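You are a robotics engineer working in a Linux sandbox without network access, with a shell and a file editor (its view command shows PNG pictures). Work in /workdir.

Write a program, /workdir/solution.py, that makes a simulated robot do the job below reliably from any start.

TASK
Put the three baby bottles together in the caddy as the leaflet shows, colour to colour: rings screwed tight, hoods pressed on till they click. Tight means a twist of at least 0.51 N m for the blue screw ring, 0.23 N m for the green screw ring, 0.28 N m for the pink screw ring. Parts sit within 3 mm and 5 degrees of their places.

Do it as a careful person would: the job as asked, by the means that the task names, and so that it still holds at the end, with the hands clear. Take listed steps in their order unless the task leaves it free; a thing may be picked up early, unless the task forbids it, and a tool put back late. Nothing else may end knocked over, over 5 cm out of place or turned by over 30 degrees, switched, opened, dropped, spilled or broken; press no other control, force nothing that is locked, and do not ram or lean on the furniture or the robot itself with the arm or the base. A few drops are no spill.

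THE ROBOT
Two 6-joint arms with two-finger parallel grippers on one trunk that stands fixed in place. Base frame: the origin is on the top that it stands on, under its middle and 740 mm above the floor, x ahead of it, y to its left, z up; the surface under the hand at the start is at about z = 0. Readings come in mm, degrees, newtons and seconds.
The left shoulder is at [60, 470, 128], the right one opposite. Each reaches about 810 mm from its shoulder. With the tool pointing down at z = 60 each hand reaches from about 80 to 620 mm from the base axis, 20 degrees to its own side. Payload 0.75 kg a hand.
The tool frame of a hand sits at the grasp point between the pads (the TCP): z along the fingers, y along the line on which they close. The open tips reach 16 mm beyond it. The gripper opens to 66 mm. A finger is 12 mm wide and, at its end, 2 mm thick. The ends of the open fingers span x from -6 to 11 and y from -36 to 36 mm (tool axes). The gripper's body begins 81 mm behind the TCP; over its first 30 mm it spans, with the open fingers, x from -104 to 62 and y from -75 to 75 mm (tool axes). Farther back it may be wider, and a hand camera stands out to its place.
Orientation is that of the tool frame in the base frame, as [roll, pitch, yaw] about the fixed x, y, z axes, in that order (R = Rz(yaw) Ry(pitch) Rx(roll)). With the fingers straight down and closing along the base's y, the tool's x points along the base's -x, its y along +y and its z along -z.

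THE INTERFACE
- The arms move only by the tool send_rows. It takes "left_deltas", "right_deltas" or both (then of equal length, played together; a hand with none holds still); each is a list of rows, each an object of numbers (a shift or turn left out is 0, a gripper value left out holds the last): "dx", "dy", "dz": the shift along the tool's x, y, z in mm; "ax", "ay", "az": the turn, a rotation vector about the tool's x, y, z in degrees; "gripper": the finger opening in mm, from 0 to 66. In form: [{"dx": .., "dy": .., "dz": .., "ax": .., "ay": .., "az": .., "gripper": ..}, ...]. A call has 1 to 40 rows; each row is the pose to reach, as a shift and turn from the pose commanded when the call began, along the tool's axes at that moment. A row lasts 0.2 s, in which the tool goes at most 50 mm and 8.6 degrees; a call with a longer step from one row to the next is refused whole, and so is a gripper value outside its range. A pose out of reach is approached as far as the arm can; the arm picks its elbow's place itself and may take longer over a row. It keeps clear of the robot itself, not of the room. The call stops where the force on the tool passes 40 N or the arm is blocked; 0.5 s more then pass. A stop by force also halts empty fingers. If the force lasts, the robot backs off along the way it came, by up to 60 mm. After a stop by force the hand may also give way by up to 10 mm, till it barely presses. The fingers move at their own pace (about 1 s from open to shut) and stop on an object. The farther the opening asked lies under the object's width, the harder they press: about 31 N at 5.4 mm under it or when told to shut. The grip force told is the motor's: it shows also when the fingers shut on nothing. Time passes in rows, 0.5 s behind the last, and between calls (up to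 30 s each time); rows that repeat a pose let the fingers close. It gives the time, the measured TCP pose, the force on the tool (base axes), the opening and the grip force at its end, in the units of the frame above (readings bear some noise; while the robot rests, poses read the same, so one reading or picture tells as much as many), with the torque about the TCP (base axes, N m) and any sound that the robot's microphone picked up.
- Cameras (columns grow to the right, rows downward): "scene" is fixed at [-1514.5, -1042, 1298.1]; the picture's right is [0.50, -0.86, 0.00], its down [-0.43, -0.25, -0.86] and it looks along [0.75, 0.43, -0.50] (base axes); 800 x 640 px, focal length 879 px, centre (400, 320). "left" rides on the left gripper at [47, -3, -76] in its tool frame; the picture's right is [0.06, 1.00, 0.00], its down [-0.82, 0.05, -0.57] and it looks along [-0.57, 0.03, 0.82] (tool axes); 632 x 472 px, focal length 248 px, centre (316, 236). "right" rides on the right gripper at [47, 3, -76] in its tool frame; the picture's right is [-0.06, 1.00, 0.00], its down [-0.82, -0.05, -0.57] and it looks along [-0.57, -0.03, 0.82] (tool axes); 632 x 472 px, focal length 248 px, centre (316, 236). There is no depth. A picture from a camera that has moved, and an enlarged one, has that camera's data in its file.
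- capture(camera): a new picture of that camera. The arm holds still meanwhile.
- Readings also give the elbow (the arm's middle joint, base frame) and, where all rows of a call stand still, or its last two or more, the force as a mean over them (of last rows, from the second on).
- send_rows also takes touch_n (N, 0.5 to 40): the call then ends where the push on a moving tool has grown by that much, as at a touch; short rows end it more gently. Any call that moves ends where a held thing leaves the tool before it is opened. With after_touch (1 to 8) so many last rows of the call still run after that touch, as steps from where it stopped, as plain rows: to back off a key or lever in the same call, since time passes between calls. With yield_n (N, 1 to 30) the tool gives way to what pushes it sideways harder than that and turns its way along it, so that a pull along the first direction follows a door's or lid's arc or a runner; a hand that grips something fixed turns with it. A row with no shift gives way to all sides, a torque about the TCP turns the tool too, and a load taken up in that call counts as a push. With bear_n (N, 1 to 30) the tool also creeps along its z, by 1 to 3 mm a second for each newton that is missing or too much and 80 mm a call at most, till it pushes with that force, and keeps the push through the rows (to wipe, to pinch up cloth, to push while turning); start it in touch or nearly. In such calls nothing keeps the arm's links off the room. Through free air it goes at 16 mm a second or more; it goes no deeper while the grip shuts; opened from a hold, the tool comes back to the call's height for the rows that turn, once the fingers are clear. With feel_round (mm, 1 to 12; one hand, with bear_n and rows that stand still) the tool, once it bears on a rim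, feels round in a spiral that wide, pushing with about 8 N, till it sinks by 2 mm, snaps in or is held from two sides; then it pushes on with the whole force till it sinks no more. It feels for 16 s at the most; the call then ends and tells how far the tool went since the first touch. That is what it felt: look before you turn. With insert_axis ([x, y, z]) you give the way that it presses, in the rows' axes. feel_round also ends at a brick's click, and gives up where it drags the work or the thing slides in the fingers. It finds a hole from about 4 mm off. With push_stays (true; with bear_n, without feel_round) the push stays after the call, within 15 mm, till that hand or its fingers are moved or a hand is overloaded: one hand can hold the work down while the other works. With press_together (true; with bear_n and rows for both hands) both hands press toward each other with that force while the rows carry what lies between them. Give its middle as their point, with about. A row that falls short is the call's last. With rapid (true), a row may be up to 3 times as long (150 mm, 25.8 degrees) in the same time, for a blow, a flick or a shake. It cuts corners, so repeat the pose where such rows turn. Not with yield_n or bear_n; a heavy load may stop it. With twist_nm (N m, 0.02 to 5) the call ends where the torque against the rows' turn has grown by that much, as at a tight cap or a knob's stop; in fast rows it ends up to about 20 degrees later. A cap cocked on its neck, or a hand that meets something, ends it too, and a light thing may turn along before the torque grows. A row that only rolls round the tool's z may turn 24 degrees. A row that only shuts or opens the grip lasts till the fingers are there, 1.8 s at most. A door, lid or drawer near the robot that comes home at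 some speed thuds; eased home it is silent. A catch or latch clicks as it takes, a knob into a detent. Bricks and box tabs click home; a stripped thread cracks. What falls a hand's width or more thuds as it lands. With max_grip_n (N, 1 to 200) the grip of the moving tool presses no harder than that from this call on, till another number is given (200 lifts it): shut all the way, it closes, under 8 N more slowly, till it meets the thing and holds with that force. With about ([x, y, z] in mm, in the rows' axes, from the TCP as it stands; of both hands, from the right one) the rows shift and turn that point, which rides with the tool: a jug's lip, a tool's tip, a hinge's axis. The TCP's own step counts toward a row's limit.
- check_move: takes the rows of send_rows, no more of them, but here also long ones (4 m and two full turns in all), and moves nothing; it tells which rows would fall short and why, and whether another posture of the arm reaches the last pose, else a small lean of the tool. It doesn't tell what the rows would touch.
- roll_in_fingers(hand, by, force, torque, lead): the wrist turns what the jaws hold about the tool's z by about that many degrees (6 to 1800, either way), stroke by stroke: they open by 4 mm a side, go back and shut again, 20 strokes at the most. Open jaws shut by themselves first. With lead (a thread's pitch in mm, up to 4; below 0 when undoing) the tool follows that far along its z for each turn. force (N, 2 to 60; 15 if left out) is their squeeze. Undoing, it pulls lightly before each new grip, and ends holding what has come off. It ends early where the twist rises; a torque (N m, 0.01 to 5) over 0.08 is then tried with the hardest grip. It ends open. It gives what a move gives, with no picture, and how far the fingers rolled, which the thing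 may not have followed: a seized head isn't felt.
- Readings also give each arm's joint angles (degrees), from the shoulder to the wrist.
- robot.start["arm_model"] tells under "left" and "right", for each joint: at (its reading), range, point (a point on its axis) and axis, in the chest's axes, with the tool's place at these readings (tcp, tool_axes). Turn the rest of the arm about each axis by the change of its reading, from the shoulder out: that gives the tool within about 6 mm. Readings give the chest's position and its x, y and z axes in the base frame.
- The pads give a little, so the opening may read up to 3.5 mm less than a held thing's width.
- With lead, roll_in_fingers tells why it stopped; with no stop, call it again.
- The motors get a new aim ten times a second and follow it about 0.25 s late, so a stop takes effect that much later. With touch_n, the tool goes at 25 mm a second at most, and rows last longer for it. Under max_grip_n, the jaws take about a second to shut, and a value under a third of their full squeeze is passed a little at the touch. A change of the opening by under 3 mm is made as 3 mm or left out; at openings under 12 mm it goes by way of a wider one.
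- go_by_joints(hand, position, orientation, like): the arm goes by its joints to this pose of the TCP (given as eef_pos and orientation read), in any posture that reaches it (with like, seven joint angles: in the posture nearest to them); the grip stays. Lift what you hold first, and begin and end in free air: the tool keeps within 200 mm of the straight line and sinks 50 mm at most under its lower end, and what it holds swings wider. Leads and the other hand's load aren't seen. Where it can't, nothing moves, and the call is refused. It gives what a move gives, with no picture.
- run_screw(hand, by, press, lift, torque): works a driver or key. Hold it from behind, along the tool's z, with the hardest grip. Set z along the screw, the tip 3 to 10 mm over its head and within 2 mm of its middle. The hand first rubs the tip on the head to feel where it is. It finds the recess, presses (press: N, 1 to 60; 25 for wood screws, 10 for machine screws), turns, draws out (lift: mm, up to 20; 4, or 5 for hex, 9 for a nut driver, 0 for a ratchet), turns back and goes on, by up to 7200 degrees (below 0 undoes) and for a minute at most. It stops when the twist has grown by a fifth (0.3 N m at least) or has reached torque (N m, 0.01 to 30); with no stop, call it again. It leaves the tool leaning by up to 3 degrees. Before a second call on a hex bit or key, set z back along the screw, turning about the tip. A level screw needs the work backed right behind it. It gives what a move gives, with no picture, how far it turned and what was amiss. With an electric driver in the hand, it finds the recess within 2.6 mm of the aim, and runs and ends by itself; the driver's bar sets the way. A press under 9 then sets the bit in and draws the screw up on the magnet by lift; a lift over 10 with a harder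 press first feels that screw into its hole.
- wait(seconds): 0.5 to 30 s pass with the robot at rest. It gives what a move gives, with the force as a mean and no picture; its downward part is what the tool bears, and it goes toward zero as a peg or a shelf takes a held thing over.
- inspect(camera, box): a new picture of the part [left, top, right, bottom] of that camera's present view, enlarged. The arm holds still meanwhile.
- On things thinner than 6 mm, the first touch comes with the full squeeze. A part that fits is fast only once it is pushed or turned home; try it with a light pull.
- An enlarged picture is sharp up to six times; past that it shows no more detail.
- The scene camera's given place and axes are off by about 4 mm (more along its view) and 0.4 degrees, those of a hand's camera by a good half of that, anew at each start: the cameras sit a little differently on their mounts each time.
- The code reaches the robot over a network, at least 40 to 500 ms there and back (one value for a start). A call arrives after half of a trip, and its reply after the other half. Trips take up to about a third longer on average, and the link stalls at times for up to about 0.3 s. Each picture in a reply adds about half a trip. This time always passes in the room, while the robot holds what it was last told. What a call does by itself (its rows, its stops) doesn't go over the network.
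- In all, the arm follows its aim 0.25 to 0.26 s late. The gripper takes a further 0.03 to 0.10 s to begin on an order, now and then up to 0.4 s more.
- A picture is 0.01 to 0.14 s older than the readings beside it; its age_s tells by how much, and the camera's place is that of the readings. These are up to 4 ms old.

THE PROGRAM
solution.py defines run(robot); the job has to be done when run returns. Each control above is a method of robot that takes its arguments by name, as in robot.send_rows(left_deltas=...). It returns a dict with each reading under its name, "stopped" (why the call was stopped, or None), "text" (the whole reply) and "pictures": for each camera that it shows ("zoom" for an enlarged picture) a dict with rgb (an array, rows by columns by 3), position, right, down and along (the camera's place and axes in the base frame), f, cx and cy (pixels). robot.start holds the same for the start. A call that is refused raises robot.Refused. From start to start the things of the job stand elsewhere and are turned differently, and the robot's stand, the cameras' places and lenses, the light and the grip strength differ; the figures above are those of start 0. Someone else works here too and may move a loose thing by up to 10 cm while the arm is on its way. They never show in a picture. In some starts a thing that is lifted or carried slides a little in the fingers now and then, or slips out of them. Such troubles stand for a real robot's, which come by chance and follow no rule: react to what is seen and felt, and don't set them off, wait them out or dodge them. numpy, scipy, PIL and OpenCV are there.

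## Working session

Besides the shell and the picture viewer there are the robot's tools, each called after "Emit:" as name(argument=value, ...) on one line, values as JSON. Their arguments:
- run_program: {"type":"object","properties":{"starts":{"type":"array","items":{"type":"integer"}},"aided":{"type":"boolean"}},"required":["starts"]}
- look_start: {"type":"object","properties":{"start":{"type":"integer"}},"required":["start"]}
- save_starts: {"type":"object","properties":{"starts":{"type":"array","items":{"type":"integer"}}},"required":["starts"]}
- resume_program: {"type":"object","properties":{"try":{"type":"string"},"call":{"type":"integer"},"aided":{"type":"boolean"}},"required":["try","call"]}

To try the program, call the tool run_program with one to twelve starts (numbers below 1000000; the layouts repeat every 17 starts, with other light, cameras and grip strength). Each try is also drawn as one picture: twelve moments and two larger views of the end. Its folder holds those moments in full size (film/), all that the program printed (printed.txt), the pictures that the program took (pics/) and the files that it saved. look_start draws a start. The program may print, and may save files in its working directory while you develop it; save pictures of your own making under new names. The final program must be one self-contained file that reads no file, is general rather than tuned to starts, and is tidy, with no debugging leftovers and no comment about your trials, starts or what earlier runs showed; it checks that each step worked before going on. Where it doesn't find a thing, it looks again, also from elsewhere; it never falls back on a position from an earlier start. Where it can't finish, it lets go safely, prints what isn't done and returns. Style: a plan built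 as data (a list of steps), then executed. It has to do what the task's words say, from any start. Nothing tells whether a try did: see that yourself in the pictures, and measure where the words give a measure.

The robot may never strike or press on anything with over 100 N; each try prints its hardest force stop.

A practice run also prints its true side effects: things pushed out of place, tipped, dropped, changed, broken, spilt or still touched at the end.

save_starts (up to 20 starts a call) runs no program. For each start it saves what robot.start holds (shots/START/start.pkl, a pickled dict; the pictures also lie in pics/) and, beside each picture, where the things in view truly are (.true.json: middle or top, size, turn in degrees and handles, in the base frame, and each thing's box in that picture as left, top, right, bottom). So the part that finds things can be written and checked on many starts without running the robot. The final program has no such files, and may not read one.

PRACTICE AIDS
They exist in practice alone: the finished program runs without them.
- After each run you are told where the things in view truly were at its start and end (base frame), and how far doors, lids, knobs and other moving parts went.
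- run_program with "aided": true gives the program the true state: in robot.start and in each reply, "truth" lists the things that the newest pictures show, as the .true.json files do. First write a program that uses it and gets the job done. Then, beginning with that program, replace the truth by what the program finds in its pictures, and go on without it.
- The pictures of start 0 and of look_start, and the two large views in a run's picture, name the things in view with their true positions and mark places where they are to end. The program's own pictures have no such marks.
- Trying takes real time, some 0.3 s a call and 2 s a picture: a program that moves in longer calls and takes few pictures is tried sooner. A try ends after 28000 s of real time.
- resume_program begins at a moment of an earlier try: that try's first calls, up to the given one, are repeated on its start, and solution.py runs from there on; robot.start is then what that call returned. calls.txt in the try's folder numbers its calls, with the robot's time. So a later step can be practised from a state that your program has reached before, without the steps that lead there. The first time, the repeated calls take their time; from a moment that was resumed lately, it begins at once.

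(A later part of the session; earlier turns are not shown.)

```bash
cd /workdir && cat src/a_geometry.py src/b_arm.py
```

```text
"""Put three baby bottles together in their caddy.

Both hands first look over the table; those pictures locate the parts and calibrate the arms.
Then the steps of PLAN run in the leaflet's order, each guided and checked by close pictures.
Lengths are in mm, angles in degrees.
"""
from collections import namedtuple
from contextlib import suppress
from itertools import islice, product

import cv2
import numpy as np
from scipy.optimize import least_squares
from scipy.spatial.transform import Rotation

COLOURS = ("blue", "green", "pink")
TIGHT_NM = {"blue": 0.51, "green": 0.23, "pink": 0.28}
UP = np.array([0.0, 0.0, 1.0])

# Every part is round: its section as (radius, height) corners, running anticlockwise.
SECTIONS = {
    "bottle": [(0, 0), (22.3, 0), (24.7, 2.8), (24.7, 82), (17, 93), (17.5, 96), (17.5, 102),
               (17, 105.7), (0, 105.7)],
    "teat": [(0, 0), (13, 0), (13, 2.5), (17, 2.5), (17, 4.8), (12.4, 4.8), (12.4, 17.5),
             (10.8, 20), (5.1, 27.6), (5.1, 35.6), (2.8, 38), (0, 39)],
    "ring": [(24.3, 0), (24.3, 3.8), (22.2, 4.3), (22.2, 15), (21.2, 16), (13, 16), (13, 14),
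             (18.5, 14), (18.5, 0), (24.3, 0)],
    "hood": [(0, 0), (25.6, 0), (25.6, 20), (17.6, 48.6), (16.1, 50.2), (0, 50.2)],
    "cup": [(26, 0), (30, 0), (30, 24), (28, 24), (26, 22), (26, 0)],
}
# The tilts of its axis at which each part can rest on the table.
RESTS = {"bottle": (0, 90), "teat": (0, 111), "ring": (0, 100, 180), "hood": (0, 106, 90, 180), "cup": (0,)}
PLATE_TOP = 10.0
PLATE_REACH = np.array([125.0, 39.0])   # along and across the row of cups
CUP_PITCH = 84.0


class Trouble(Exception):
    """A step went wrong in a way that a new attempt may mend."""


# ---------------------------------------------------------------- geometry

def norm(v):
    return np.linalg.norm(v, axis=-1)


def unit(v):
    return v / np.maximum(norm(v), 1e-9)[..., None]


def spin(axis, degrees):
    """Rotation matrices about x, y or z (0, 1, 2), for one angle or an array of them."""
    angle = np.radians(degrees)
    i, j = (axis + 1) % 3, (axis + 2) % 3
    R = np.zeros(np.shape(angle) + (3, 3))
    R[..., axis, axis] = 1
    R[..., i, i] = R[..., j, j] = np.cos(angle)
    R[..., j, i] = np.sin(angle)
    R[..., i, j] = -np.sin(angle)
    return R


def turn(vector):
    return Rotation.from_rotvec(vector, degrees=True).as_matrix()


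def turn_of(R):
    return Rotation.from_matrix(R).as_rotvec(degrees=True)


def angle_between(a, b):
    return np.degrees(np.arccos(np.clip(np.sum(a * b, -1), -1, 1)))


def swing(a, b):
    """The shortest rotation that takes direction a to direction b."""
    axis = np.cross(a, b)
    return turn(unit(axis if norm(axis) > 1e-9 else np.roll(a, 1)) * angle_between(a, b))


def heading(yaw):
    return spin(2, yaw)[..., 0]


def bearing(v):
    return np.degrees(np.arctan2(v[1], v[0]))


def pointing(yaw, lean):
    """Tool orientation: fingers down, then leant to point along yaw, the camera behind them."""
    return spin(2, yaw) @ spin(1, 180.0 - np.asarray(lean))


def raster(section):
    """A section as a table of true and false, at four cells to the mm and with a blank border."""
    corners = np.round(np.array(section) * 4).astype(np.int32) + [0, 1]
    return cv2.fillPoly(np.zeros(corners.max(0)[::-1] + 2, np.uint8), [corners.astype(np.int32)], 1) > 0


SOLIDS = {kind: raster(section) for kind, section in SECTIONS.items()}


class Thing:
    """A round part, placed by the middle of its underside and its axis."""

    def __init__(self, kind, colour, base, axis=UP, dent=0 * UP):
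        self.kind, self.colour = kind, colour
        self.base, self.axis = np.array(base, float), np.array(axis, float)
        self.dent = dent        # along which way, and by what share, the fingers flatten it
        self.section = np.array(SECTIONS[kind], float)
        self.radius, self.height = self.section.max(0)
        self.lost = self.clicked = False

    def __str__(self):
        return self.kind if self.kind == "teat" else f"{self.colour} {self.kind}"

    def at(self, height):
        return self.base + height * self.axis

    @property
    def middle(self):
        return self.at(self.height / 2)

    @property
    def tilt(self):
        return angle_between(self.axis, UP)

    def put(self, like):
        self.base, self.axis, self.lost = like.base, like.axis, False

    def moved(self, shift, R=np.eye(3), about=0 * UP):
        base = about + R @ (self.base - about) + shift
        return Thing(self.kind, self.colour, base, R @ self.axis, R @ self.dent)

    def hides(self, eye, rays, within=np.inf):
        """Which of the sight lines meet it, before the distance within."""
        size = np.hypot(self.radius, self.height / 2)
        nearest = rays @ (self.middle - eye)
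        near = (norm(eye + nearest[:, None] * rays - self.middle) < size) & (nearest > 0)
        t = nearest[near, None] + np.arange(-size, size, 1.0)
        start = eye - self.base
        z = start @ self.axis + t * (rays[near] @ self.axis)[:, None]
        r = np.sqrt(abs(start @ start + 2 * t * (rays[near] @ start)[:, None] + t * t - z * z))
        solid = SOLIDS[self.kind]
        cell = lambda x, count: np.clip(x, 0, count - 1).astype(int)
        met = solid[cell(4 * z + 1.5, solid.shape[0]), cell(4 * r + 0.5, solid.shape[1])]
        near[near] = (met & (t < np.broadcast_to(within, near.shape)[near, None])).any(1)
        return near

    def outline(self, eye, step=2.0):
        """Points of its outline as seen from eye, and the outward direction at each."""
        frame = swing(UP, self.axis)
        e = (eye - self.base) @ frame
        far, side = norm(e[:2]) + 1e-6, bearing(e)
        corners, edges = self.section[:-1], np.diff(self.section, axis=0)
        normals = unit(edges[:, ::-1] * [1, -1])
        level = np.sum(normals * (corners - [0, e[2]]), 1)    # a face shows where the eye is beyond
        around = lambda rz, a: rz[..., :1] * heading(a) + rz[..., 1:] * UP
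        points, outward = [], []
        for i, (corner, edge, normal) in enumerate(zip(corners, edges, normals)):
            if abs(normal[0] * far) > abs(level[i]):
                grazing = np.degrees(np.arccos(level[i] / (normal[0] * far)))
                start, end = around(self.section[i:i + 2], side + grazing)
                count = max(1, round(norm(np.cross(end - start, unit(start - e))) / step))
                along = corner + (np.arange(count)[:, None] + 0.5) / count * edge
                for angle in (side - grazing, side + grazing):
                    points.append(around(along, angle))
                    outward.append(around(np.tile(normal, (count, 1)), angle))
            if corner[0] > 0 and edges[i - 1] @ normal > 0:
                a = np.linspace(0, 360, int(2 * np.pi * corner[0] / step), endpoint=False)
                shows = [normals[j, 0] * far * np.cos(np.radians(a - side)) > level[j] for j in (i - 1, i)]
                a = a[shows[0] != shows[1]]
                points.append(around(corner, a))
                across = unit(np.cross(heading(a + 90), points[-1] - e))
                outward.append(across * np.sign(np.sum(across * around(normal + normals[i - 1], a), 1))[:, None])
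        points, outward = self.base + np.vstack(points) @ frame.T, np.vstack(outward) @ frame.T
        free = ~self.hides(eye, unit(points + 0.5 * outward - eye))
        points -= np.outer((points - self.base) @ unit(self.dent), self.dent)
        return points[free], outward[free]

    def posts(self):
        """Upright cylinders (x, y, radius, top) that enclose it."""
        if self.tilt > 20:
            return [(*self.at(h)[:2], self.radius + 4, self.at(h)[2] + self.radius)
                    for h in np.linspace(0.15, 0.85, 3) * self.height]
        steps = {"bottle": [(25, 88), (18, 106)], "teat": [(17, 5), (12.5, 22), (6, 39)],
                 "cup": [(48, 0), (30.5, 24)]}.get(self.kind, [(self.radius, self.height)])
        return [(*self.at(h)[:2], r, self.at(h)[2]) for r, h in steps]


def resting(kind, colour, spot, tilt=0, yaw=0):
    """A part at rest with its middle over a spot of the table, its axis tilted toward yaw."""
    thing = Thing(kind, colour, 0 * UP, spin(2, yaw) @ spin(1, tilt) @ UP)
    lowest = (thing.section @ [-norm(thing.axis[:2]), thing.axis[2]]).min()
    return thing.moved(np.r_[(spot - thing.middle)[:2], PLATE_TOP * (kind == "cup") - lowest])

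# ---------------------------------------------------------------- the arms

UPPER_ARM = np.array([59.6, 0.0, 300.0])
FOREARM, HAND = 300.0, 199.8
STRETCH = 602.0         # the wrist is sent no farther from the shoulder, or the elbow may fold through
JOINT_LOW = np.array([-64, -100, 27, -150, 20, -168.0])
JOINT_HIGH = np.array([75.3, 66, 155, 150, 122, 168.0])
JOINT_FRICTION = np.array([0.17, 0.45, 0.2, 0.13, 0.27, 0.22])   # degrees of lag
JOINT_BIAS = np.array([0, 0.3, -0.08, 0, 0, 0])
JOINT_STIFFNESS = np.array([3.7, 4.5, 6.0, 3.0, 1.5, 0.245])    # N m per degree
OPEN = 66.0

# Balls (x, y, z, radius) in the tool frame; a finger's y counts from its pad.
FINGER_BALLS = np.array([(2.5, 1, 11, 5), (-2, 4, 0, 5), (7, 4, 0, 5), (-6, 7, -15, 7),
                         (11, 7, -15, 7), (-9, 10, -30, 10), (14, 10, -30, 10), (-12, 12, -47, 13),
                         (17, 12, -47, 13), (-12, 13, -66, 14), (17, 13, -66, 14)], float)
BODY_BALLS = np.array([(x, y, -91, 16) for x in (-8, 8) for y in (-61, -37, 37, 61)]
                      + [(x, y, -93, 17) for x in (-18, 18) for y in (-14, 14)]
                      + [(x, 0, z, 23) for x in (-55, -90) for z in (-114, -126)]
                      + [(51, 0, -86, 15), (0, 0, -125, 38), (0, 0, -160, 38)], float)


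def hand_balls(gap):
    finger = FINGER_BALLS + [0, gap / 2, 0, 0]
    return np.vstack([finger, finger * [1, -1, 1, 1], BODY_BALLS])


class Arm:
    """One arm. Joint angles are always as the motors read them; poses are the true ones."""

    def __init__(self, robot, name):
        self.robot, self.name = robot, name
        self.side = -1 if name == "left" else 1
        self.shoulder = np.array([60.0, -470.0 * self.side, 128.0])
        self.offset = np.zeros(6)                   # true joint angles less their readings
        self.stand = self.shoulder, np.eye(3)       # the shoulder's true place and turn
        self.wood, self.vividness = None, 1.0       # how its camera shows colours
        self.load = self.in_hand = None             # what it holds, and that in the tool frame
        self.in_step = False                        # whether the robot's commanded pose is known
        self.read(robot.start)
        self.aim = self.goal = self.q
        self.way = np.zeros(6)                      # which way each joint moved last
        self.trim = np.zeros(6)                     # how much more they lag than foreseen
        picture = robot.start["pictures"][name]
        p, R = self.chain(self.q)[:2]
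        axes = np.array([picture[key] for key in ("right", "down", "along")]).T
        self.drawn_mount = R.T @ (picture["position"] - p), turn(turn_of(R.T @ axes))
        self.mount = self.drawn_mount
        self.focal, self.centre = picture["f"], np.array([picture["cx"], picture["cy"]])
        self.pixels = np.shape(picture["rgb"])[:2]

    # -- kinematics, for one posture or an array of them

    def chain(self, q):
        """Tool position and orientation, then a point on each joint's axis and that axis."""
        R1 = spin(2, self.side * q[..., 0])
        R3 = R1 @ spin(1, q[..., 1] + q[..., 2])
        R4 = R3 @ spin(2, self.side * q[..., 3])
        R = R4 @ spin(1, q[..., 4]) @ spin(2, self.side * q[..., 5])
        elbow = self.shoulder + R1 @ spin(1, q[..., 1]) @ UPPER_ARM
        wrist = elbow + FOREARM * R3[..., 2]
        shoulder = np.broadcast_to(self.shoulder, elbow.shape)
        points = np.stack([shoulder, shoulder, elbow, wrist, wrist, wrist], -2)
        axes = np.stack([self.side * R1[..., 2], R1[..., 1], R1[..., 1], self.side * R3[..., 2],
                         R4[..., 1], self.side * R[..., 2]], -2)
        return wrist + HAND * R[..., 2], R, points, axes

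    def unchain(self, p, R):
        """The joint angles of a tool pose; the arm is stretched toward one that is out of reach."""
        w, upper = p - HAND * R[..., 2] - self.shoulder, norm(UPPER_ARM)
        reach = np.clip(norm(w), 50, STRETCH)
        corner = lambda a, b, opposite: np.arccos((a * a + b * b - opposite ** 2) / (2 * a * b))
        up = np.arctan2(norm(w[..., :2]), w[..., 2]) - corner(upper, reach, FOREARM)
        fore = up + np.pi - corner(upper, FOREARM, reach)
        azimuth = np.arctan2(w[..., 1], w[..., 0])
        second = up - np.arctan2(UPPER_ARM[0], UPPER_ARM[2])
        M = np.swapaxes(spin(2, np.degrees(azimuth)) @ spin(1, np.degrees(fore)), -1, -2) @ R
        return np.degrees(np.stack([
            self.side * azimuth, second, fore - second,
            self.side * np.arctan2(M[..., 1, 2], M[..., 0, 2]), np.arccos(np.clip(M[..., 2, 2], -1, 1)),
            self.side * np.arctan2(M[..., 2, 1], -M[..., 2, 0])], -1))

    def torques(self, q, force, at=None):
        """Joint torques (N m) of a force on the tool's point, or on the point at."""
        p, _, points, axes = self.chain(q)
        arms = (p if at is None else at)[..., None, :] - points
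        return np.sum(np.cross(arms, force) * axes, -1) / 1000

    def weight(self, q):
        """Joint torques (N m) of the arm's own weight."""
        p, _, points, _ = self.chain(q)
        ends = points[..., 1, :], points[..., 2, :], points[..., 3, :], p
        return sum(self.torques(q, -9.81 * kg * UP, (a + b) / 2) * (np.arange(6) < joints)
                   for a, b, kg, joints in zip(ends, ends[1:], (1.2, 1.2, 0.9), (2, 3, 6)))

    def pose(self, q=None):
        p, R = self.chain((self.q if q is None else q) + self.offset)[:2]
        return self.stand[0] + (p - self.shoulder) @ self.stand[1].T, self.stand[1] @ R

    def solve(self, p, R):
        return self.unchain(self.shoulder + (p - self.stand[0]) @ self.stand[1],
                            self.stand[1].T @ R) - self.offset

    def camera(self, p, R):
        return p + R @ self.mount[0], R @ self.mount[1]

    def balls(self, q, gap):
        """Centres and radii of balls that enclose the hand and the two links."""
        (p, R), points = self.pose(q), self.chain(q + self.offset)[2]
        hand = hand_balls(gap)
        centres = [p[..., None, :] + hand[:, :3] @ np.swapaxes(R, -1, -2)]
        for a, b in ((3, 2), (2, 1)):
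            start, end = points[..., a:a + 1, :], points[..., b:b + 1, :]
            centres.append(start + (end - start) * np.linspace(0, 1, 6, endpoint=False)[:, None])
        return np.concatenate(centres, -2), np.r_[hand[:, 3], [42] * 12]

    # -- moving

    def read(self, reply):
        reading = lambda key: np.array(reply[f"{self.name}_{key}"], float)
        R = Rotation.from_euler("xyz", reading("orientation"), degrees=True).as_matrix()
        self.q = self.unchain(reading("eef_pos"), R)
        self.force, self.torque = reading("contact_force"), reading("torque")
        self.gap = float(reading("finger_gap"))
        self.heard = str(reply.get("heard") or "")
        self.in_step &= abs(reading("joint angles")[3] - self.q[2]) < 12

    def lead(self, q, way):
        """How far the aim must lie beyond q for joints that move the given way (-1 to 1)."""
        weight = self.weight(q)
        return way * (JOINT_FRICTION + 0.07 * abs(weight)) - 0.11 * weight - JOINT_BIAS + self.trim

    def rows(self, aims, start):
        p0, R0 = self.chain(start)[:2]
        p, R = self.chain(np.array(aims))[:2]
        steps = np.c_[(p - p0) @ R0, turn_of(R0.T @ R)]
        for last, step in zip(steps[:, 3:], steps[1:, 3:]):
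            if norm(step - last) > 180:     # count on beyond half a turn
                step -= 360 * unit(step)
        return [dict(zip(("dx", "dy", "dz", "ax", "ay", "az"), map(float, s))) for s in steps]

    def subdivide(self, path, mm, degrees):
        """The postures after path[0], with more put between so that the tool's steps are short."""
        out = []
        for a, b in zip(path, path[1:]):
            p, R = self.chain(np.linspace(a, b, 9))[:2]
            shift = 8 * norm(np.diff(p, axis=0)).max()
            twist = 8 * norm(turn_of(np.swapaxes(R[:-1], 1, 2) @ R[1:])).max()
            count = int(max(shift / mm, twist / degrees)) + 1
            out += list(np.linspace(a, b, count + 1)[1:])
        return out

    def send(self, aims, gripper=None, **options):
        aims = self.subdivide([self.aim, *aims], 46, 8.2)
        for first in range(0, len(aims), 20):
            part = aims[first:first + 20]
            rows = self.rows(part, self.aim)
            if gripper is not None:
                rows = [dict(row, gripper=float(gripper)) for row in rows]
            reply = self.robot.send_rows(**{f"{self.name}_deltas": rows}, **options)
            self.read(reply)
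            self.aim = part[-1]
            stop = reply["stopped"] or ("out of reach" in reply["text"] and "out of reach")
            if stop:
                self.aim, self.in_step = self.q, False
                raise Trouble(f"the {self.name} hand was stopped: {stop}")

    def bear(self, path, push=0 * UP, **options):
        """Go on from the last goal, wherever the tool is held back, and exert a push (N)."""
        aims = []
        for q in path:
            moving = np.clip(abs(q - self.goal) / 0.04, 0, 1)
            self.way = (1 - moving) * self.way + moving * np.sign(q - self.goal)
            self.goal = q
            aims.append(q + self.lead(q, self.way) + self.torques(q, push) / JOINT_STIFFNESS)
        self.send(aims + aims[-1:], **options)

    def follow(self, path, **options):
        """Go through these postures in free air, and learn from where the joints come to rest."""
        self.goal = self.q
        self.bear(path, **options)
        self.trim = self.trim + 0.6 * np.clip(self.goal - self.q, -1.5, 1.5)
        self.goal = self.q

    def straight(self, p, R, step, start=None):
        """Postures along the straight line to a pose."""
        p0, R0 = start or self.pose()
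        twist = turn_of(R0.T @ R)
        count = int(max(norm(p - p0) / step, norm(twist) / 6)) + 1
        t = np.arange(1, count + 1)[:, None] / count
        return self.solve(p0 + t * (p - p0), R0 @ turn(t * twist))

    def line(self, p, R, step=15):
        path = self.straight(p, R, step)
        if abs(np.diff([self.q, *path], axis=0)).max() > 25:
            raise Trouble(f"the {self.name} wrist would swing round")
        self.follow(path)

    def settle(self, p, R, across=0.8, along=2.0):
        """Go to a pose and correct until the readings agree with it."""
        for _ in range(8):
            now = self.pose()
            if norm((now[0] - p)[:2]) < across and abs(now[0][2] - p[2]) < along and norm(turn_of(R.T @ now[1])) < 2:
                break
            self.line(p, R)

    def grip(self, gap, force=200):
        self.send([self.aim], gripper=gap, max_grip_n=force)

    def relax(self):
        """Stop pushing, and stay where the tool is."""
        self.way, self.goal = np.zeros(6), self.q
        self.bear([self.q])

    def fall_in_step(self):
        """In free air: make the robot's commanded pose known again, as after a stop."""
        if self.in_step:
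            return
        self.trim = self.way = np.zeros(6)
        aim = self.q + self.lead(self.q, 0)
        p, R = self.chain(aim)[:2]
        try:
            self.read(self.robot.go_by_joints(
                hand=self.name, position=p.tolist(), like=np.insert(aim, 2, 0).tolist(),
                orientation=Rotation.from_matrix(R).as_euler("xyz", degrees=True).tolist()))
        except self.robot.Refused:
            return
        self.aim, self.in_step = aim, True

    def allowed(self, path):
        """Ask the robot whether it would follow these postures."""
        path = self.subdivide([self.aim, *path], 60, 20)
        keep = np.unique(np.linspace(0, len(path) - 1, 40).round().astype(int))
        rows = self.rows([path[i] for i in keep], self.aim)
        try:
            return "fall short" not in self.robot.check_move(**{f"{self.name}_deltas": rows})["text"]
        except self.robot.Refused:
            return True
```

```bash
cd /workdir && cat src/c_room.py src/d_vision.py
```

```text
# ---------------------------------------------------------------- room to move

MAST_BALLS = np.array([(0, 0, 0, 52), (0, 0, 45, 48)]
                      + [(-0.33 * h, 0, 90 + h, 42) for h in range(0, 400, 50)], float)
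ROOMY, CRAMPED = 20.0, 3.0      # free distances that leave nothing to wish, and that just do
LEAFLET_WIDTH, LEAFLET_HEIGHT, LEAFLET_SLOPE = 420.0, 265.0, 0.5


def box_distance(*beyond):
    """Signed distance to a box, from how far a point lies beyond each pair of its faces."""
    beyond = np.stack(np.broadcast_arrays(*beyond))
    return np.sqrt(np.sum(np.maximum(beyond, 0) ** 2, 0)) + np.minimum(beyond.max(0), 0)


class Room:
    """What is known to stand on the table, and ways for the arms between it."""

    def __init__(self, arms):
        self.arms = arms
        self.things = []
        self.floor = 127.0      # until the table has been seen, keep above all that may be on it
        self.leaflet = np.array([450.0, 0, 0]), heading(0)   # middle of its foot line, way into it
        self.random = np.random.default_rng(0)

    def other(self, arm):
        return self.arms[self.arms[0] is arm]

    def standing(self, *but):
        return [t for t in self.things if t not in but and t not in [arm.load for arm in self.arms]]

    def clearance(self, arm, q, gap=OPEN, skip=(), partner=None, held=None):
        """Least free distance for each posture; below zero where it can't be taken."""
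        q = np.atleast_2d(q)
        valid = ((q >= JOINT_LOW) & (q <= JOINT_HIGH)).all(1)
        out = np.full(len(q), -99.0)
        for part in np.array_split(np.flatnonzero(valid), valid.sum() // 200 + 1):
            if len(part):
                out[part] = self.free_distance(arm, q[part], gap, skip, partner, held)
        return out

    def free_distance(self, arm, q, gap, skip, partner, held):
        centres, radii = arm.balls(q, gap)
        p, R = arm.pose(q)
        if held:
            spots = held.at(np.linspace(0.15, 0.85, 3)[:, None] * held.height)
            centres = np.concatenate([p[:, None] + spots @ np.swapaxes(R, 1, 2), centres], 1)
            radii = np.r_[[held.radius + 2] * 3, radii]
        posts = np.array([post for t in self.standing(*skip) for post in t.posts()]
                         + [(*self.other(arm).shoulder[:2], 95, 170)])
        hand = slice(None, -10)
        x, y, z = (centres[..., i, None] for i in range(3))
        free = [box_distance(np.hypot(x - posts[:, 0], y - posts[:, 1]) - posts[:, 2],
                             z - posts[:, 3]).min(2) - radii]
        low = np.arange(len(radii)) < len(radii) - len(BODY_BALLS) - 12    # fingers and load may go low
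        free.append((centres[..., 2] - radii - self.floor + 12 * low)[:, hand])
        balls = MAST_BALLS if partner is None else np.vstack([MAST_BALLS, np.column_stack(partner)])
        free.append((norm(centres[:, :, None] - balls[:, :3]) - balls[:, 3]).min(2) - radii)
        free.append(box_distance(norm(centres[:, hand, :2] - arm.shoulder[:2]) - 62,
                                 centres[:, hand, 2] - 175) - radii[hand])
        knuckles = p[:, None] + [(0, -31, -41), (0, 31, -41)] @ np.swapaxes(R, 1, 2)
        free.append(0.6 * (norm(knuckles - [*arm.shoulder[:2], 33]) - 142))    # the robot shuns its foot
        foot, inward = self.leaflet
        depth, height = (centres - foot) @ inward, centres[..., 2]
        free.append(box_distance(
            (LEAFLET_SLOPE * height - depth) / np.hypot(1, LEAFLET_SLOPE), depth - 200,
            abs((centres - foot) @ np.cross(UP, inward)) - LEAFLET_WIDTH / 2,
            height - LEAFLET_HEIGHT) - radii - 4)
        return np.concatenate(free, 1).min(1)

    def ease(self, arm, poses, **how):
        """For arrays of tool poses to be taken in turn: the least room, to things or joint limits."""
        least = ROOMY
        for p, R in poses:
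            q = arm.solve(p, R).reshape(-1, 6)
            slack = np.minimum(q - JOINT_LOW, JOINT_HIGH - q) * [6, 3, 2, 2, 3, 2]
            room = np.minimum(self.clearance(arm, q, **how), slack.min(1))
            least = np.minimum(least, room.reshape(p.shape[:-1]))
        return least

    def routes(self, arm, goal, margin):
        """Ways from the present posture to the goal, as lists of postures, the shortest first."""
        other = self.other(arm)
        partner = other.balls(other.q, OPEN)
        free = lambda q: self.clearance(arm, np.clip(q, JOINT_LOW, JOINT_HIGH), arm.gap,
                                        partner=partner, held=arm.in_hand)
        ends = np.array([arm.q, goal])
        end_free = free(ends)
        weights = np.array([8, 7, 5, 3, 3, 1.5])

        def passable(a, b):
            q = np.linspace(a, b, int(norm((b - a) * weights) / 18) + 2)
            away = norm((q[:, None] - ends) * weights)
            return (free(q) >= np.minimum((end_free - 3 + 0.15 * away).min(1), margin)).all()

        if passable(*ends):
            yield [goal]
        p, R = arm.pose(np.linspace(*ends, 7))
        raised = [arm.solve(p + h * UP, R) for h in (30, 70, 120, 180)]
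        mix = self.random.random((400, 1))
        loose = ends[0] + mix * (ends[1] - ends[0]) + self.random.random((400, 1)) * (
            self.random.normal(size=(400, 6)) * [25, 15, 15, 20, 15, 20] - [8, 25, 0, 0, 0, 0])
        vias = np.clip(np.vstack(raised + [loose]), JOINT_LOW + 1, JOINT_HIGH - 1)
        vias = vias[free(vias) > margin + 5]
        legs = norm((vias[:, None] - ends) * weights)
        first = [i for i in np.argsort(legs[:, 0])[:70] if passable(ends[0], vias[i])]
        last = [i for i in np.argsort(legs[:, 1])[:70] if passable(vias[i], ends[1])]
        length = lambda i, j: legs[i, 0] + norm((vias[i] - vias[j]) * weights) + legs[j, 1]
        pairs = sorted(product(first, last), key=lambda pair: length(*pair))
        while pairs:        # ever more are passed over, to get to the long ways round in good time
            i, j = pairs[0]
            pairs = pairs[1 + (len(first) * len(last) - len(pairs)) // 40:]
            if passable(vias[i], vias[j]):
                yield [vias[i], vias[j], goal]

    def travel(self, arm, goal):
        """Take the arm to a posture through free air."""
        arm.fall_in_step()
        for margin in (22, 18, 12):
            for route in islice(self.routes(arm, goal, margin), 4):
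                if arm.allowed(route):
                    path = []
                    for a, b in zip([arm.q, *route], route):
                        path += arm.subdivide([a, b], 30 if arm.load else 40, 7.5) + [b]
                    return arm.follow(path[:-1])
        raise Trouble(f"no free way for the {arm.name} arm")


# ---------------------------------------------------------------- pictures

# A finger as the hand's camera sees it, from the upper corner of its tip on; y counts from the pad.
FINGER_OUTLINE = np.array([(8.2, 0.2, 16), (-2, 0, 15), (-25, 5.5, -56), (-60, 25, -70), (-60, 300, -70),
                           (20, 300, -37), (20, 20, -37)])


CUBE = np.vstack([np.eye(3), -np.eye(3)]) * 1.4


def on_table(spot):
    return (spot[..., 0] > -60) & (spot[..., 0] < 680) & (abs(spot[..., 1]) < 720)


def ramp(x, zero, one):
    return np.clip((x - zero) / (one - zero), 0, 1)


class View:
    """What a hand's camera takes in at a posture."""

    def __init__(self, arm, q):
        self.arm, self.q, self.gap = arm, q, arm.gap
        self.focal, self.centre = arm.focal, arm.centre
        self.place()

    def place(self):
        self.tool = self.arm.pose(self.q)
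        self.eye, self.axes = self.arm.camera(*self.tool)
        self.hidden = np.zeros(self.arm.pixels, np.float32)
        for side in (-1, 1):
            corners = (FINGER_OUTLINE + [0, self.gap / 2, 0]) * [1, side, 1]
            pixels = self.project(self.tool[0] + corners @ self.tool[1].T)
            cv2.fillPoly(self.hidden, [pixels.astype(np.int32)], 1)
        self.hidden = cv2.dilate(self.hidden, np.ones((7, 7)))
        self.hidden[[0, -1]] = self.hidden[:, [0, -1]] = 1

    def project(self, points):
        d = (points - self.eye) @ self.axes
        return self.centre + self.focal * d[..., :2] / np.maximum(d[..., 2:], 1)

    def rays(self, pixels):
        return unit(np.insert((pixels - self.centre) / self.focal, 2, 1, -1) @ self.axes.T)

    def ground(self, pixels, z=0.0):
        rays = self.rays(pixels)
        return self.eye + rays * (z - self.eye[2]) / np.minimum(rays[..., 2:], -1e-3)

    @staticmethod
    def sample(image, pixels):
        at = (pixels - 0.5).astype(np.float32).reshape(len(pixels), -1, 2)
        values = cv2.remap(image, at, None, cv2.INTER_LINEAR, borderMode=cv2.BORDER_REPLICATE)
        return values.reshape(pixels.shape[:-1] + image.shape[2:])

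    def contour(self, things, others=()):
        """The outline points that show: in space, in the picture, their normals and thing.

        Last comes the share of the outline that they are."""
        parts, whole = [], 0
        for index, thing in enumerate(things):
            points, outward = thing.outline(self.eye, 1.2 * norm(thing.middle - self.eye) / 200 + 0.6)
            rays, far = unit(points - self.eye), norm(points - self.eye)
            keep = np.ones(len(points), bool)
            for mate in things:
                if mate is not thing:
                    keep &= ~mate.hides(self.eye, unit(points + 2 * outward - self.eye))
            whole += keep.sum()
            for other in others:
                keep &= ~other.hides(self.eye, rays, far - 2)
            pixels = self.project(points)
            keep &= (rays @ self.axes[:, 2] > 0.3) & (abs(pixels - self.centre) < self.centre - 3).all(1)
            tangent = unit(self.project(points + 0.1 * np.cross(outward, rays)) - pixels)
            normals = tangent[:, ::-1] * [-1, 1]
            normals *= np.sign(np.sum(normals * (self.project(points + 0.1 * outward) - pixels), 1))[:, None]
            parts.append([a[keep] for a in (points, pixels, normals, np.full(len(keep), index))])
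        return *map(np.concatenate, zip(*parts)), max(whole, 1)

    def share_seen(self, things, others):
        _, pixels, _, _, whole = self.contour(things, others)
        return (self.sample(self.hidden, pixels) == 0).sum() / whole if len(pixels) else 0.0


class Picture(View):
    """A hand camera's picture, with maps of how much each pixel looks like each colour."""

    def __init__(self, arm, data):
        axes = np.array([data[key] for key in ("right", "down", "along")]).T
        R = turn(turn_of(axes)) @ arm.drawn_mount[1].T
        super().__init__(arm, arm.unchain(data["position"] - R @ arm.drawn_mount[0], R))
        self.tone = np.sqrt(cv2.GaussianBlur(np.asarray(data["rgb"], np.float32), (0, 0), 0.7))
        self.held = []      # what is in the fingers

    def tints(self):
        """Each pixel's colour relative to the table's, which undoes the light and the cast."""
        r, g, b = np.moveaxis(np.log((self.tone ** 2 + 8) / (self.arm.wood + 8), dtype=np.float32), -1, 0)
        cool = 0.86 * (b - g) - 0.51 * (r - g)      # from the table's colour to white and on to blue
        rosy = 0.86 * (r - g) + 0.51 * (b - g)      # from green to pink
        return cool / self.arm.vividness, rosy / self.arm.vividness, (r + g) / 2

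    def classify(self):
        cool, rosy, light = self.tints()
        lit = ramp(light + 0.5 * np.maximum(cool - 0.5, 0) + abs(rosy), -1.2, -0.8)
        self.maps = {
            "pink": lit * ramp(rosy, 0.12, 0.28) * ramp(cool + 0.3 * rosy, -0.05, 0.1),
            "green": lit * ramp(rosy, -0.1, -0.25) * ramp(cool + 0.3 * rosy, 0.5, 0.4),
            "blue": lit * ramp(cool - 0.2 * np.maximum(light, -0.3), 0.44, 0.56)
            * ramp(abs(rosy + 0.3 * cool - 0.15), 0.45, 0.3),
            "cream": ramp(abs(rosy + 0.05), 0.22, 0.14) * ramp(cool, 0.44, 0.34) * ramp(light, -2.6, -2),
            "wood": ramp(cool, 0.3, 0.2) * ramp(abs(rosy), 0.2, 0.12) * ramp(light, -0.9, -0.6),
            "light": light,
        }
        self.shades = {     # these rise by one or more from outside a part of that colour to inside
            "pink": 6 * np.clip(rosy, 0.04, 0.7) * lit,
            "green": 6 * np.clip(-rosy, 0.02, 0.7) * lit,
            "blue": (3 * np.clip(cool, 0, 0.9) + self.maps["blue"]) * lit,
            "cream": 5 * np.minimum(cool, 0.4) + 2.5 * light - 10 * np.maximum(abs(rosy + 0.04) - 0.08, 0),
        }

    def steps(self, things, owner, pixels, normals, span):
        """How well the picture at each place looks like the edge of its thing, from -1 to 1."""
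        out = np.zeros(pixels.shape[:-1])
        inner, outer = (pixels + side * span * normals[:, None] for side in (-1, 1))
        for index in set(owner):
            mine, thing = owner == index, things[index]
            tint = self.shades[thing.colour]
            out[mine] = np.clip(self.sample(tint, inner[mine]) - self.sample(tint, outer[mine]), -1, 1)
            if thing.kind == "teat" and thing.middle[2] > 45:   # its background may be paler or darker
                edge = ramp(self.contrast(pixels[mine], normals[mine], span), 0.3, 1.3)
                out[mine] = self.sample(self.maps["cream"], inner[mine]) * (edge + 0.3) - 0.3
        return out

    def contrast(self, pixels, normals, span):
        inner, outer = (self.sample(self.tone, pixels + side * span * normals[:, None]) for side in (-1, 1))
        return norm(inner - outer)

    def fit(self, things, others=(), give=(10, 10, 1), sway=(0.2, 0.2, 0), frame=np.eye(3)):
        """Shift and turn things as one body until their outline lies on the picture's edges.

        give and sway are the likely shifts along and turns about the frame's axes."""
        pivot = things[0].middle
        basis = np.zeros((6, 6))
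        basis[:3, :3], basis[3:, 3:] = frame * give, frame * sway
        x, swell = np.zeros(6), 0.0

        def slopes(points):
            moves = basis[:3].T[:, None] + np.cross(np.radians(basis[3:].T[:, None]), points - pivot)
            return np.moveaxis(self.project(points + 0.01 * moves) - self.project(points), 0, -1) / 0.01

        for stage, reach in enumerate((2.5, 0.7, 4, 3, 2, 2, 2)):
            moved = [t.moved(basis[:3] @ x, turn(basis[3:] @ x), pivot) for t in things]
            points, pixels, normals, owner, whole = self.contour(moved, others)
            if len(points) < 12:
                return Fit(self, moved, 0.0, 0.0)
            J = slopes(points)
            if stage < 2:       # slide the whole outline over the picture
                to_x = np.linalg.pinv(J.mean(0))
                wide = np.clip(reach * np.linalg.norm(J.mean(0), 2), 3, 70)
                pitch = max(wide / 22, 1)
                shifts = np.mgrid[-wide:wide + 0.1:pitch, -wide:wide + 0.1:pitch].reshape(2, -1).T
                at = pixels[:, None] + shifts
                score = (np.maximum(self.steps(moved, owner, at, normals, 1 + pitch / 2), -0.3)
                         + 0.4 * ramp(self.contrast(at, normals, 0.5 + pitch / 2), 0.3, 1.5))
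                clear = 1 - self.sample(self.hidden, at)
                score = np.sum(score * clear, 0) / (0.7 * clear.sum(0) + 0.3 * len(points))
                x = x + to_x @ shifts[np.argmax(score - 0.012 * norm(x + shifts @ to_x.T) ** 2)]
                continue
            along = np.arange(-reach - 0.5, reach + 0.6, 0.5)
            at = pixels[:, None] + along[:, None] * normals[:, None]
            step, edge = self.steps(moved, owner, at, normals, 2), self.contrast(at, normals, 0.75)
            best = np.argmax((edge * (0.25 + ramp(step, 0, 0.5)))[:, 1:-1], 1) + 1
            before, peak, after = (edge[np.arange(len(best)), best + k] for k in (-1, 0, 1))
            bend = np.maximum(2 * peak - before - after, 1e-3)
            miss = along[best] + np.clip(0.25 * (after - before) / bend, -0.5, 0.5)
            step = step[np.arange(len(best)), best]
            clear = self.sample(self.hidden, at).max(1) < 0.5
            found = clear * (peak > 0.35) * (peak >= np.maximum(before, after)) * (0.3 + 0.7 * ramp(step, 0.1, 0.4))
            A = np.c_[np.sum(J * normals[..., None], 1), np.full(len(J), 0.4)]
            now, change = np.r_[x, swell], np.r_[np.zeros(6), swell]
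            for _ in range(4):
                weight = found / (1 + ((miss - A @ change) / (0.3 * reach)) ** 2) * 100 / whole
                change = np.linalg.solve(A.T * weight @ A + np.eye(7), A.T * weight @ miss - np.r_[x, 0])
            x, swell = x + change[:6], change[6]
        agree = found * (abs(miss - A @ change) < 0.9 + 0.4 * self.focal / norm(points - self.eye))
        moved = [t.moved(basis[:3] @ x, turn(basis[3:] @ x), pivot) for t in things]
        return Fit(self, moved, agree.sum() / max(clear.sum(), 1), clear.sum() / whole)

    def blobs(self, colour, known):
        """The pixels of each patch of this colour on the table, apart from the known things."""
        tint = self.maps[colour]
        if colour == "cream":       # a teat is only a little paler than the wood around it
            tint = self.shades[colour]
            small = np.clip(20 * tint[::2, ::2] + 128, 0, 255).astype(np.uint8)
            usual = cv2.resize(cv2.medianBlur(small, 41), tint.shape[::-1]).astype(np.float32)
            tint = tint - (usual - 128) / 20 - 0.2
        mask = ((tint > 0.5) & (self.hidden == 0)).astype(np.uint8)
        for thing in known:
            if thing.colour == colour and (thing.middle - self.eye) @ self.axes[:, 2] > 60:
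                hull = cv2.convexHull(self.project(thing.outline(self.eye)[0]).astype(np.int32))
                cv2.polylines(cv2.fillConvexPoly(mask, hull, 0), [hull], True, 0, 5)
        count, labels, stats, centres = cv2.connectedComponentsWithStats(
            cv2.morphologyEx(mask, cv2.MORPH_CLOSE, np.ones((3, 3))))
        for label in np.flatnonzero(stats[1:, cv2.CC_STAT_AREA] >= 25) + 1:
            spot = self.ground(centres[label], 20)
            if on_table(spot) and norm(spot - self.eye) < 750:
                yield labels == label, centres[label] + 0.5

    def overlap(self, thing, patch):
        """Slide a thing over the table onto a patch; give it and how much the two overlap."""
        rows, columns = np.nonzero(patch)
        own = np.c_[columns, rows] + 0.5
        for _ in range(2):
            corners = self.project(thing.middle + np.hypot(thing.radius, thing.height / 2) * CUBE)
            both = np.clip(np.vstack([corners, own]), 0, 2 * self.centre - 1)
            (left, top), (right, bottom) = both.min(0), both.max(0)
            pixels = np.mgrid[left:right:32j, top:bottom:32j].reshape(2, -1).T
            at = tuple(pixels.astype(int).T[::-1])
            model, real = thing.hides(self.eye, self.rays(pixels)) & (self.hidden[at] == 0), patch[at]
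            if not model.any():
                return thing, 0.0
            ends = self.ground(np.array([pixels[model].mean(0), own.mean(0)]), thing.middle[2])
            thing = thing.moved(ends[1] - ends[0])
        return thing, (model & real).sum() / (model | real).sum()

    def sightings(self, colour, shapes, known=()):
        """Fits of the parts that lie free on the table in one of the shapes (kind, tilt, yaw)."""
        for patch, centre in self.blobs(colour, known):
            guesses = []
            for kind, tilt, yaw in shapes:
                height = resting(kind, colour, UP, tilt).middle[2]
                guesses.append(self.overlap(resting(kind, colour, self.ground(centre, height), tilt, yaw), patch))
            guesses.sort(key=lambda guess: -guess[1])
            fits = []
            for thing, overlap in guesses[:5]:
                if overlap > max(0.75 * guesses[0][1], 0.2 if colour == "cream" else 0.5):
                    fit = self.fit([thing], known, give=(5, 5, 4), sway=(0.2, 0.2, 12))
                    fit.worth = fit.seen * (fit.support - 0.4) * (0.8 if colour == "cream" else overlap)
                    if fit.seen > 0.55 and fit.support > 0.55 and self.plausible(fit.thing):
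                        fits.append(fit)
            if fits:
                yield max(fits, key=lambda fit: fit.worth)

    def plausible(self, thing):
        """Whether it has wood around it, unlike a drawing, and a teat no colour in it."""
        _, pixels, normals, _, _ = self.contour([thing])
        if thing.kind == "teat" and any(
                self.sample(self.maps[c], pixels - 2 * normals).mean() > 0.15 for c in COLOURS):
            return False
        return thing.kind == "cup" or self.sample(self.maps["wood"], pixels + 6 * normals).mean() > 0.4


class Fit:
    """Things as a picture shows them: the share of their outline in view, and of that confirmed."""

    def __init__(self, picture, things, support, seen):
        self.picture, self.things, self.thing = picture, things, things[0]
        self.support, self.seen = support, seen
        self.good = support > 0.45 and seen > 0.2
```

```bash
cd /workdir && cat dev/ed.py && cat dev/h1.py && cat dev/spy.py && cat res.py && cat dev/un.py
```

```text
def sub(f,a,b,n=1):
    f='/workdir/src/'+f; s=open(f).read(); assert s.count(a)>=1,(f,a); assert n!=1 or s.count(a)==1,(f,a,s.count(a)); open(f,'w').write(s.replace(a,b))
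def cut(f,a,b,new):
    f='/workdir/src/'+f; s=open(f).read(); i=s.index(a); j=s.index(b,i) if b else len(s); open(f,'w').write(s[:i]+new+s[j:])
import base64,copy,time,traceback,sys
STATE=None
def tname(t): return {'bottle':f'{t.colour} baby bottle','teat':'teat','ring':f'{t.colour} screw ring','hood':f'{t.colour} hood','cup':'caddy'}[t.kind]
def brief(t): return f"{t['centre']} yaw {t['yaw']} tilt {t['tilt']}"
def trace(g,job):
    def tr(t):
        try: return brief(g.find(tname(t),t.base))
        except Exception: return '?'
    def wrap(cls,name,show):
        f=getattr(cls,name)
        def w(s,*a,**k):
            r=f(s,*a,**k); x=show(s,r,*a,**k)
            if x: print(f'  [{g.n}]',x)
            return r
        setattr(cls,name,w)
    def shot(s,r,things,*a,**k):
        who=sys._getframe(2).f_code.co_name
        if who=='fit': who='see_load'
        if not job.stacks or who not in('see_load','look','locate','check_top') or who=='look' and r.support>=.45: return
        T=lambda t:(t.kind,t.colour,t.base,t.axis,t.dent); a=list(a); others=a[0] if a else ()
        FITS.append(dict(n=g.n,who=who,hand=s.arm.name,q=s.q,gap=s.gap,things=[T(t) for t in things],others=[T(t) for t in others],a=a[1:],k=k,got=[T(t) for t in r.things],sup=r.support,truth=g.truth))
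        if who=='see_load' and k['give'][0]>1: return
        return f'fit {things[-1].kind} {who} sup {r.support:.2f} seen {r.seen:.2f} d {(r.thing.middle-things[0].middle).round(1)} -> {r.things[-1].middle.round(1)} tilt {r.thing.tilt:.1f} | {tr(r.things[-1])}'
    wrap(Picture,'fit',shot)
    wrap(Job,'see_load',lambda s,r,arm,p:f'load {p.held[0].middle.round(1)} tilt {p.held[0].tilt:.1f} gap {arm.gap}')
    wrap(Job,'search',lambda s,r,t:f'search {t} {t.middle.round(1)} axis {t.axis.round(2)} tilt {t.tilt:.0f} | {tr(t)}')
    wrap(Job,'examine',lambda s,r,t,st:f'examine {t} {not t.lost}')
    nt=Job.notice
    def notice(p,t,o):
        nt(p,t,o); print(f'  [{g.n}] notice {t} {not t.lost} {t.middle.round(1)} axis {t.axis.round(2)} | {tr(t)}')
    Job.notice=staticmethod(notice)
    wrap(Job,'pick',lambda s,r,arm,t,lean:f'picked {t} {arm.name} lean {lean} gap {arm.gap} | {tr(t)}')
    wrap(Job,'let_go',lambda s,r,arm,goal:f'placed {goal} at {goal.middle.round(1)} | {tr(goal)}')
    wrap(Job,'look_around',lambda s,r:f'survey {[a.offset.round(1) for a in s.arms]}')
    wrap(Planner,'relay',lambda s,r,t,*a:f'relay {t} tilt {t.tilt:.0f} to {r[0].middle.round()} tilt {r[0].tilt:.0f} by {r[1][0].name} {r[1][1]}')
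    wrap(Planner,'screwing',lambda s,r,st,w:f'screwing {r[0].name} lean {r[1]} {r[2]}..{r[3]} wedge {r[4]} {r[5]}')
    wrap(Planner,'pressing',lambda s,r,st:f'pressing {r[0].name} yaw {r[1]} lean {r[2]}')
    def bear(s,r,path,push=0*UP,**k):
        who=sys._getframe(2).f_code.co_name
        if who in WHO:
            t=min((st[1] for st in job.stacks.values()),key=lambda t:norm(t.base-s.pose()[0]))
            try: a,b,c=g.find(t.colour+' ring'),g.find(t.colour+' baby'),g.find('caddy')
            except Exception: return f'{who} push {push.round()} T {s.torque} F {s.force}'
            return f"{who} push {push.round()} T {s.torque} Tz {-s.torque@s.pose()[1][:,2]:.2f} F {s.force} {norm(s.force):.0f} ringz {a['centre'][2]} rel {(a['yaw']-b['yaw'])%360:.0f} byaw {b['yaw']} tilt {b['tilt']} cad {c['centre'][:2]} {c['yaw']} {s.heard}"
        if who=='set_down': return f'down {len(path)} at {(s.pose()[0]+s.pose()[1]@s.in_hand.base).round(1)} F {s.force} | {tr(s.in_hand.moved(*s.pose()))}'
        if who=='press': return f'press {push[2]} F {s.force} at {s.pose()[0].round(1)} {s.heard}'
    wrap(Arm,'bear',bear)
    wrap(Arm,'read',lambda s,r,reply:(reply.get('heard') or reply.get('stopped')) and f"HEARD {reply.get('heard')} STOP {reply.get('stopped')}")
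def flat(job):
    T=job.room.things; ix=lambda t:T.index(t)
    return dict(things=[(t.kind,t.colour,t.base,t.axis) for t in T],lost=[t.lost for t in T],stacks={c:[ix(t) for t in s] for c,s in job.stacks.items()},leaflet=job.room.leaflet,busy=job.arms.index(job.busy),
        arms=[{k:v for k,v in a.__dict__.items() if k not in('robot','load','in_hand')} for a in job.arms])
def unflat(job,S):
    T=job.room.things=[Thing(*t) for t in S['things']]; job.stacks={c:[T[i] for i in s] for c,s in S['stacks'].items()}; job.room.leaflet=S['leaflet']; job.room.floor=0
    for t,l in zip(T,S.get('lost',[])): t.lost=l
    job.busy=job.arms[S.get('busy',0)]
    for a,d in zip(job.arms,S['arms']): a.__dict__.update(d)
def run(robot):
  g=Spy(robot); t0=time.time(); states={}; notes=[]; k=0
  try:
    if STATE:
        first,g.n,S=pickle.loads(base64.b64decode(STATE))
        Arm.__init__=lambda s,r,n:s.__dict__.update(robot=r,load=None,in_hand=None)
    else: first=0
    job=Job(g); trace(g,job)
    if STATE: unflat(job,S)
    for k,(action,*args) in list(enumerate(PLAN))[first:LAST]:
        print(f'== {k} {action} {args} n={g.n} real {time.time()-t0:.0f}')
        for attempt in range(TRIES):
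            job.planner.setbacks=attempt
            if job.stacks and not any(a.load for a in job.arms): states[k+attempt/10]=(g.n,0,copy.deepcopy(flat(job))); pickle.dump(states,open('states.pkl','wb'))
            try: getattr(job,action)(*args); break
            except (Trouble,g.Refused) as e:
                print('TROUBLE',g.n,e); notes.append(f'{k}@{g.n} {str(e)[4:60]}')
                if attempt==TRIES-1 or STOP and STOP in str(e): raise
            for _ in range(3):
                try: job.recover(); break
                except (Trouble,g.Refused) as e: print('TROUBLE in recover',g.n,e); notes.append(f'rec@{g.n} {str(e)[4:60]}')
    for a in job.arms: job.park(a)
    k='DONE'
  except Exception as e: print('TROUBLE',e); traceback.print_exc(file=sys.stdout)
  finally:
    g.save(); pickle.dump(FITS,open('fits.pkl','wb')); print('.'*PAD); print('RESULT',k,'calls',g.n,'real',round(time.time()-t0),notes)
LAST=99
STOP=None
TRIES=4
PAD=3000
if STATE: PAD=0
FITS=[]
WHO=('wrench',)
import pickle
np.set_printoptions(precision=2,suppress=True,linewidth=170)
class Spy:
    def __init__(s,r):
        s._r=r; s.start=dict(r.start); s.Refused=r.Refused; s.log=[]; s.truth=r.start.get('truth'); s.n=0; s.pics=[]
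    def __getattr__(s,name):
        def f(**k):
            r=getattr(s._r,name)(**k); s.n+=1; s.truth=r.get('truth',s.truth); s.last=r
            pics={c:{a:b for a,b in p.items() if a!='rgb'} for c,p in r.get('pictures',{}).items()}
            s.log.append(dict(n=s.n,name=name,args=k,pics=pics,reply={a:b for a,b in r.items() if a!='pictures'}))
            return r
        return f
    def save(s): pickle.dump(s.log,open('log.pkl','wb'))
    def find(s,name,near=(0,0)):
        return min([t for t in s.truth if all(w in t['name'] for w in name.split())],key=lambda t:norm(np.array(t['centre'][:2])-near[:2]))
import sys,pickle,base64,os
# res.py run step [last] [extra]
run,k=sys.argv[1],float(sys.argv[2]); last=int(sys.argv[3]) if len(sys.argv)>3 else 99
n,_,S=pickle.load(open(f'/workdir/runs/{run}/states.pkl','rb'))[k]
k=int(k)+(int(run[:3])<42)
open('/tmp/state.py','w').write(f'STATE={base64.b64encode(pickle.dumps((k,n,S)))!r}\nLAST={last}\n')
os.system('cd /workdir; python3 build.py dev/spy.py dev/h1.py /tmp/state.py '+' '.join(sys.argv[4:])); print('resume at call',n)
import sys; sys.path.insert(0,'/workdir/dev')
from off import *
import os
def unaided(run):
    """job after the survey of an unaided run"""
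    n=int(run.split('start')[1]); job=Job(FR(n)); fn=f'/tmp/un_{run}.pkl'
    if not os.path.exists(fn):
        P=[Picture(job.arms[h=='right'],loadpic(f)) for h,f in run_pics(run)[:16]]
        survey(job.room,P)
        pickle.dump(([{k:v for k,v in a.__dict__.items() if k!='robot'} for a in job.arms],[(t.kind,t.colour,t.base,t.axis) for t in job.room.things],job.room.leaflet),open(fn,'wb'))
    A,T,job.room.leaflet=pickle.load(open(fn,'rb')); job.room.floor=0
    for a,d in zip(job.arms,A): a.__dict__.update(d)
    job.room.things=[Thing(*t) for t in T]; job.stacks={t.colour:[t] for t in job.room.things if t.kind=='cup'}
    return job
def upic(job,run,n,gap=66):
    f=glob.glob(f'/workdir/runs/{run}/pics/{n:03d}_*.png')[0]; a=job.arms['right' in f.split('/')[-1]]; a.gap=gap
    p=Picture(a,loadpic(f)); p.classify(); return p
def stackup(job,kind,colour,near=None):
    st=job.stacks[colour]; t=min((t for t in job.loose() if t.kind==kind and t.colour in(colour,'cream')),key=lambda t:norm(t.base-st[0].base))
    t.put(job.seat(t,st)); st.append(t); return t
```

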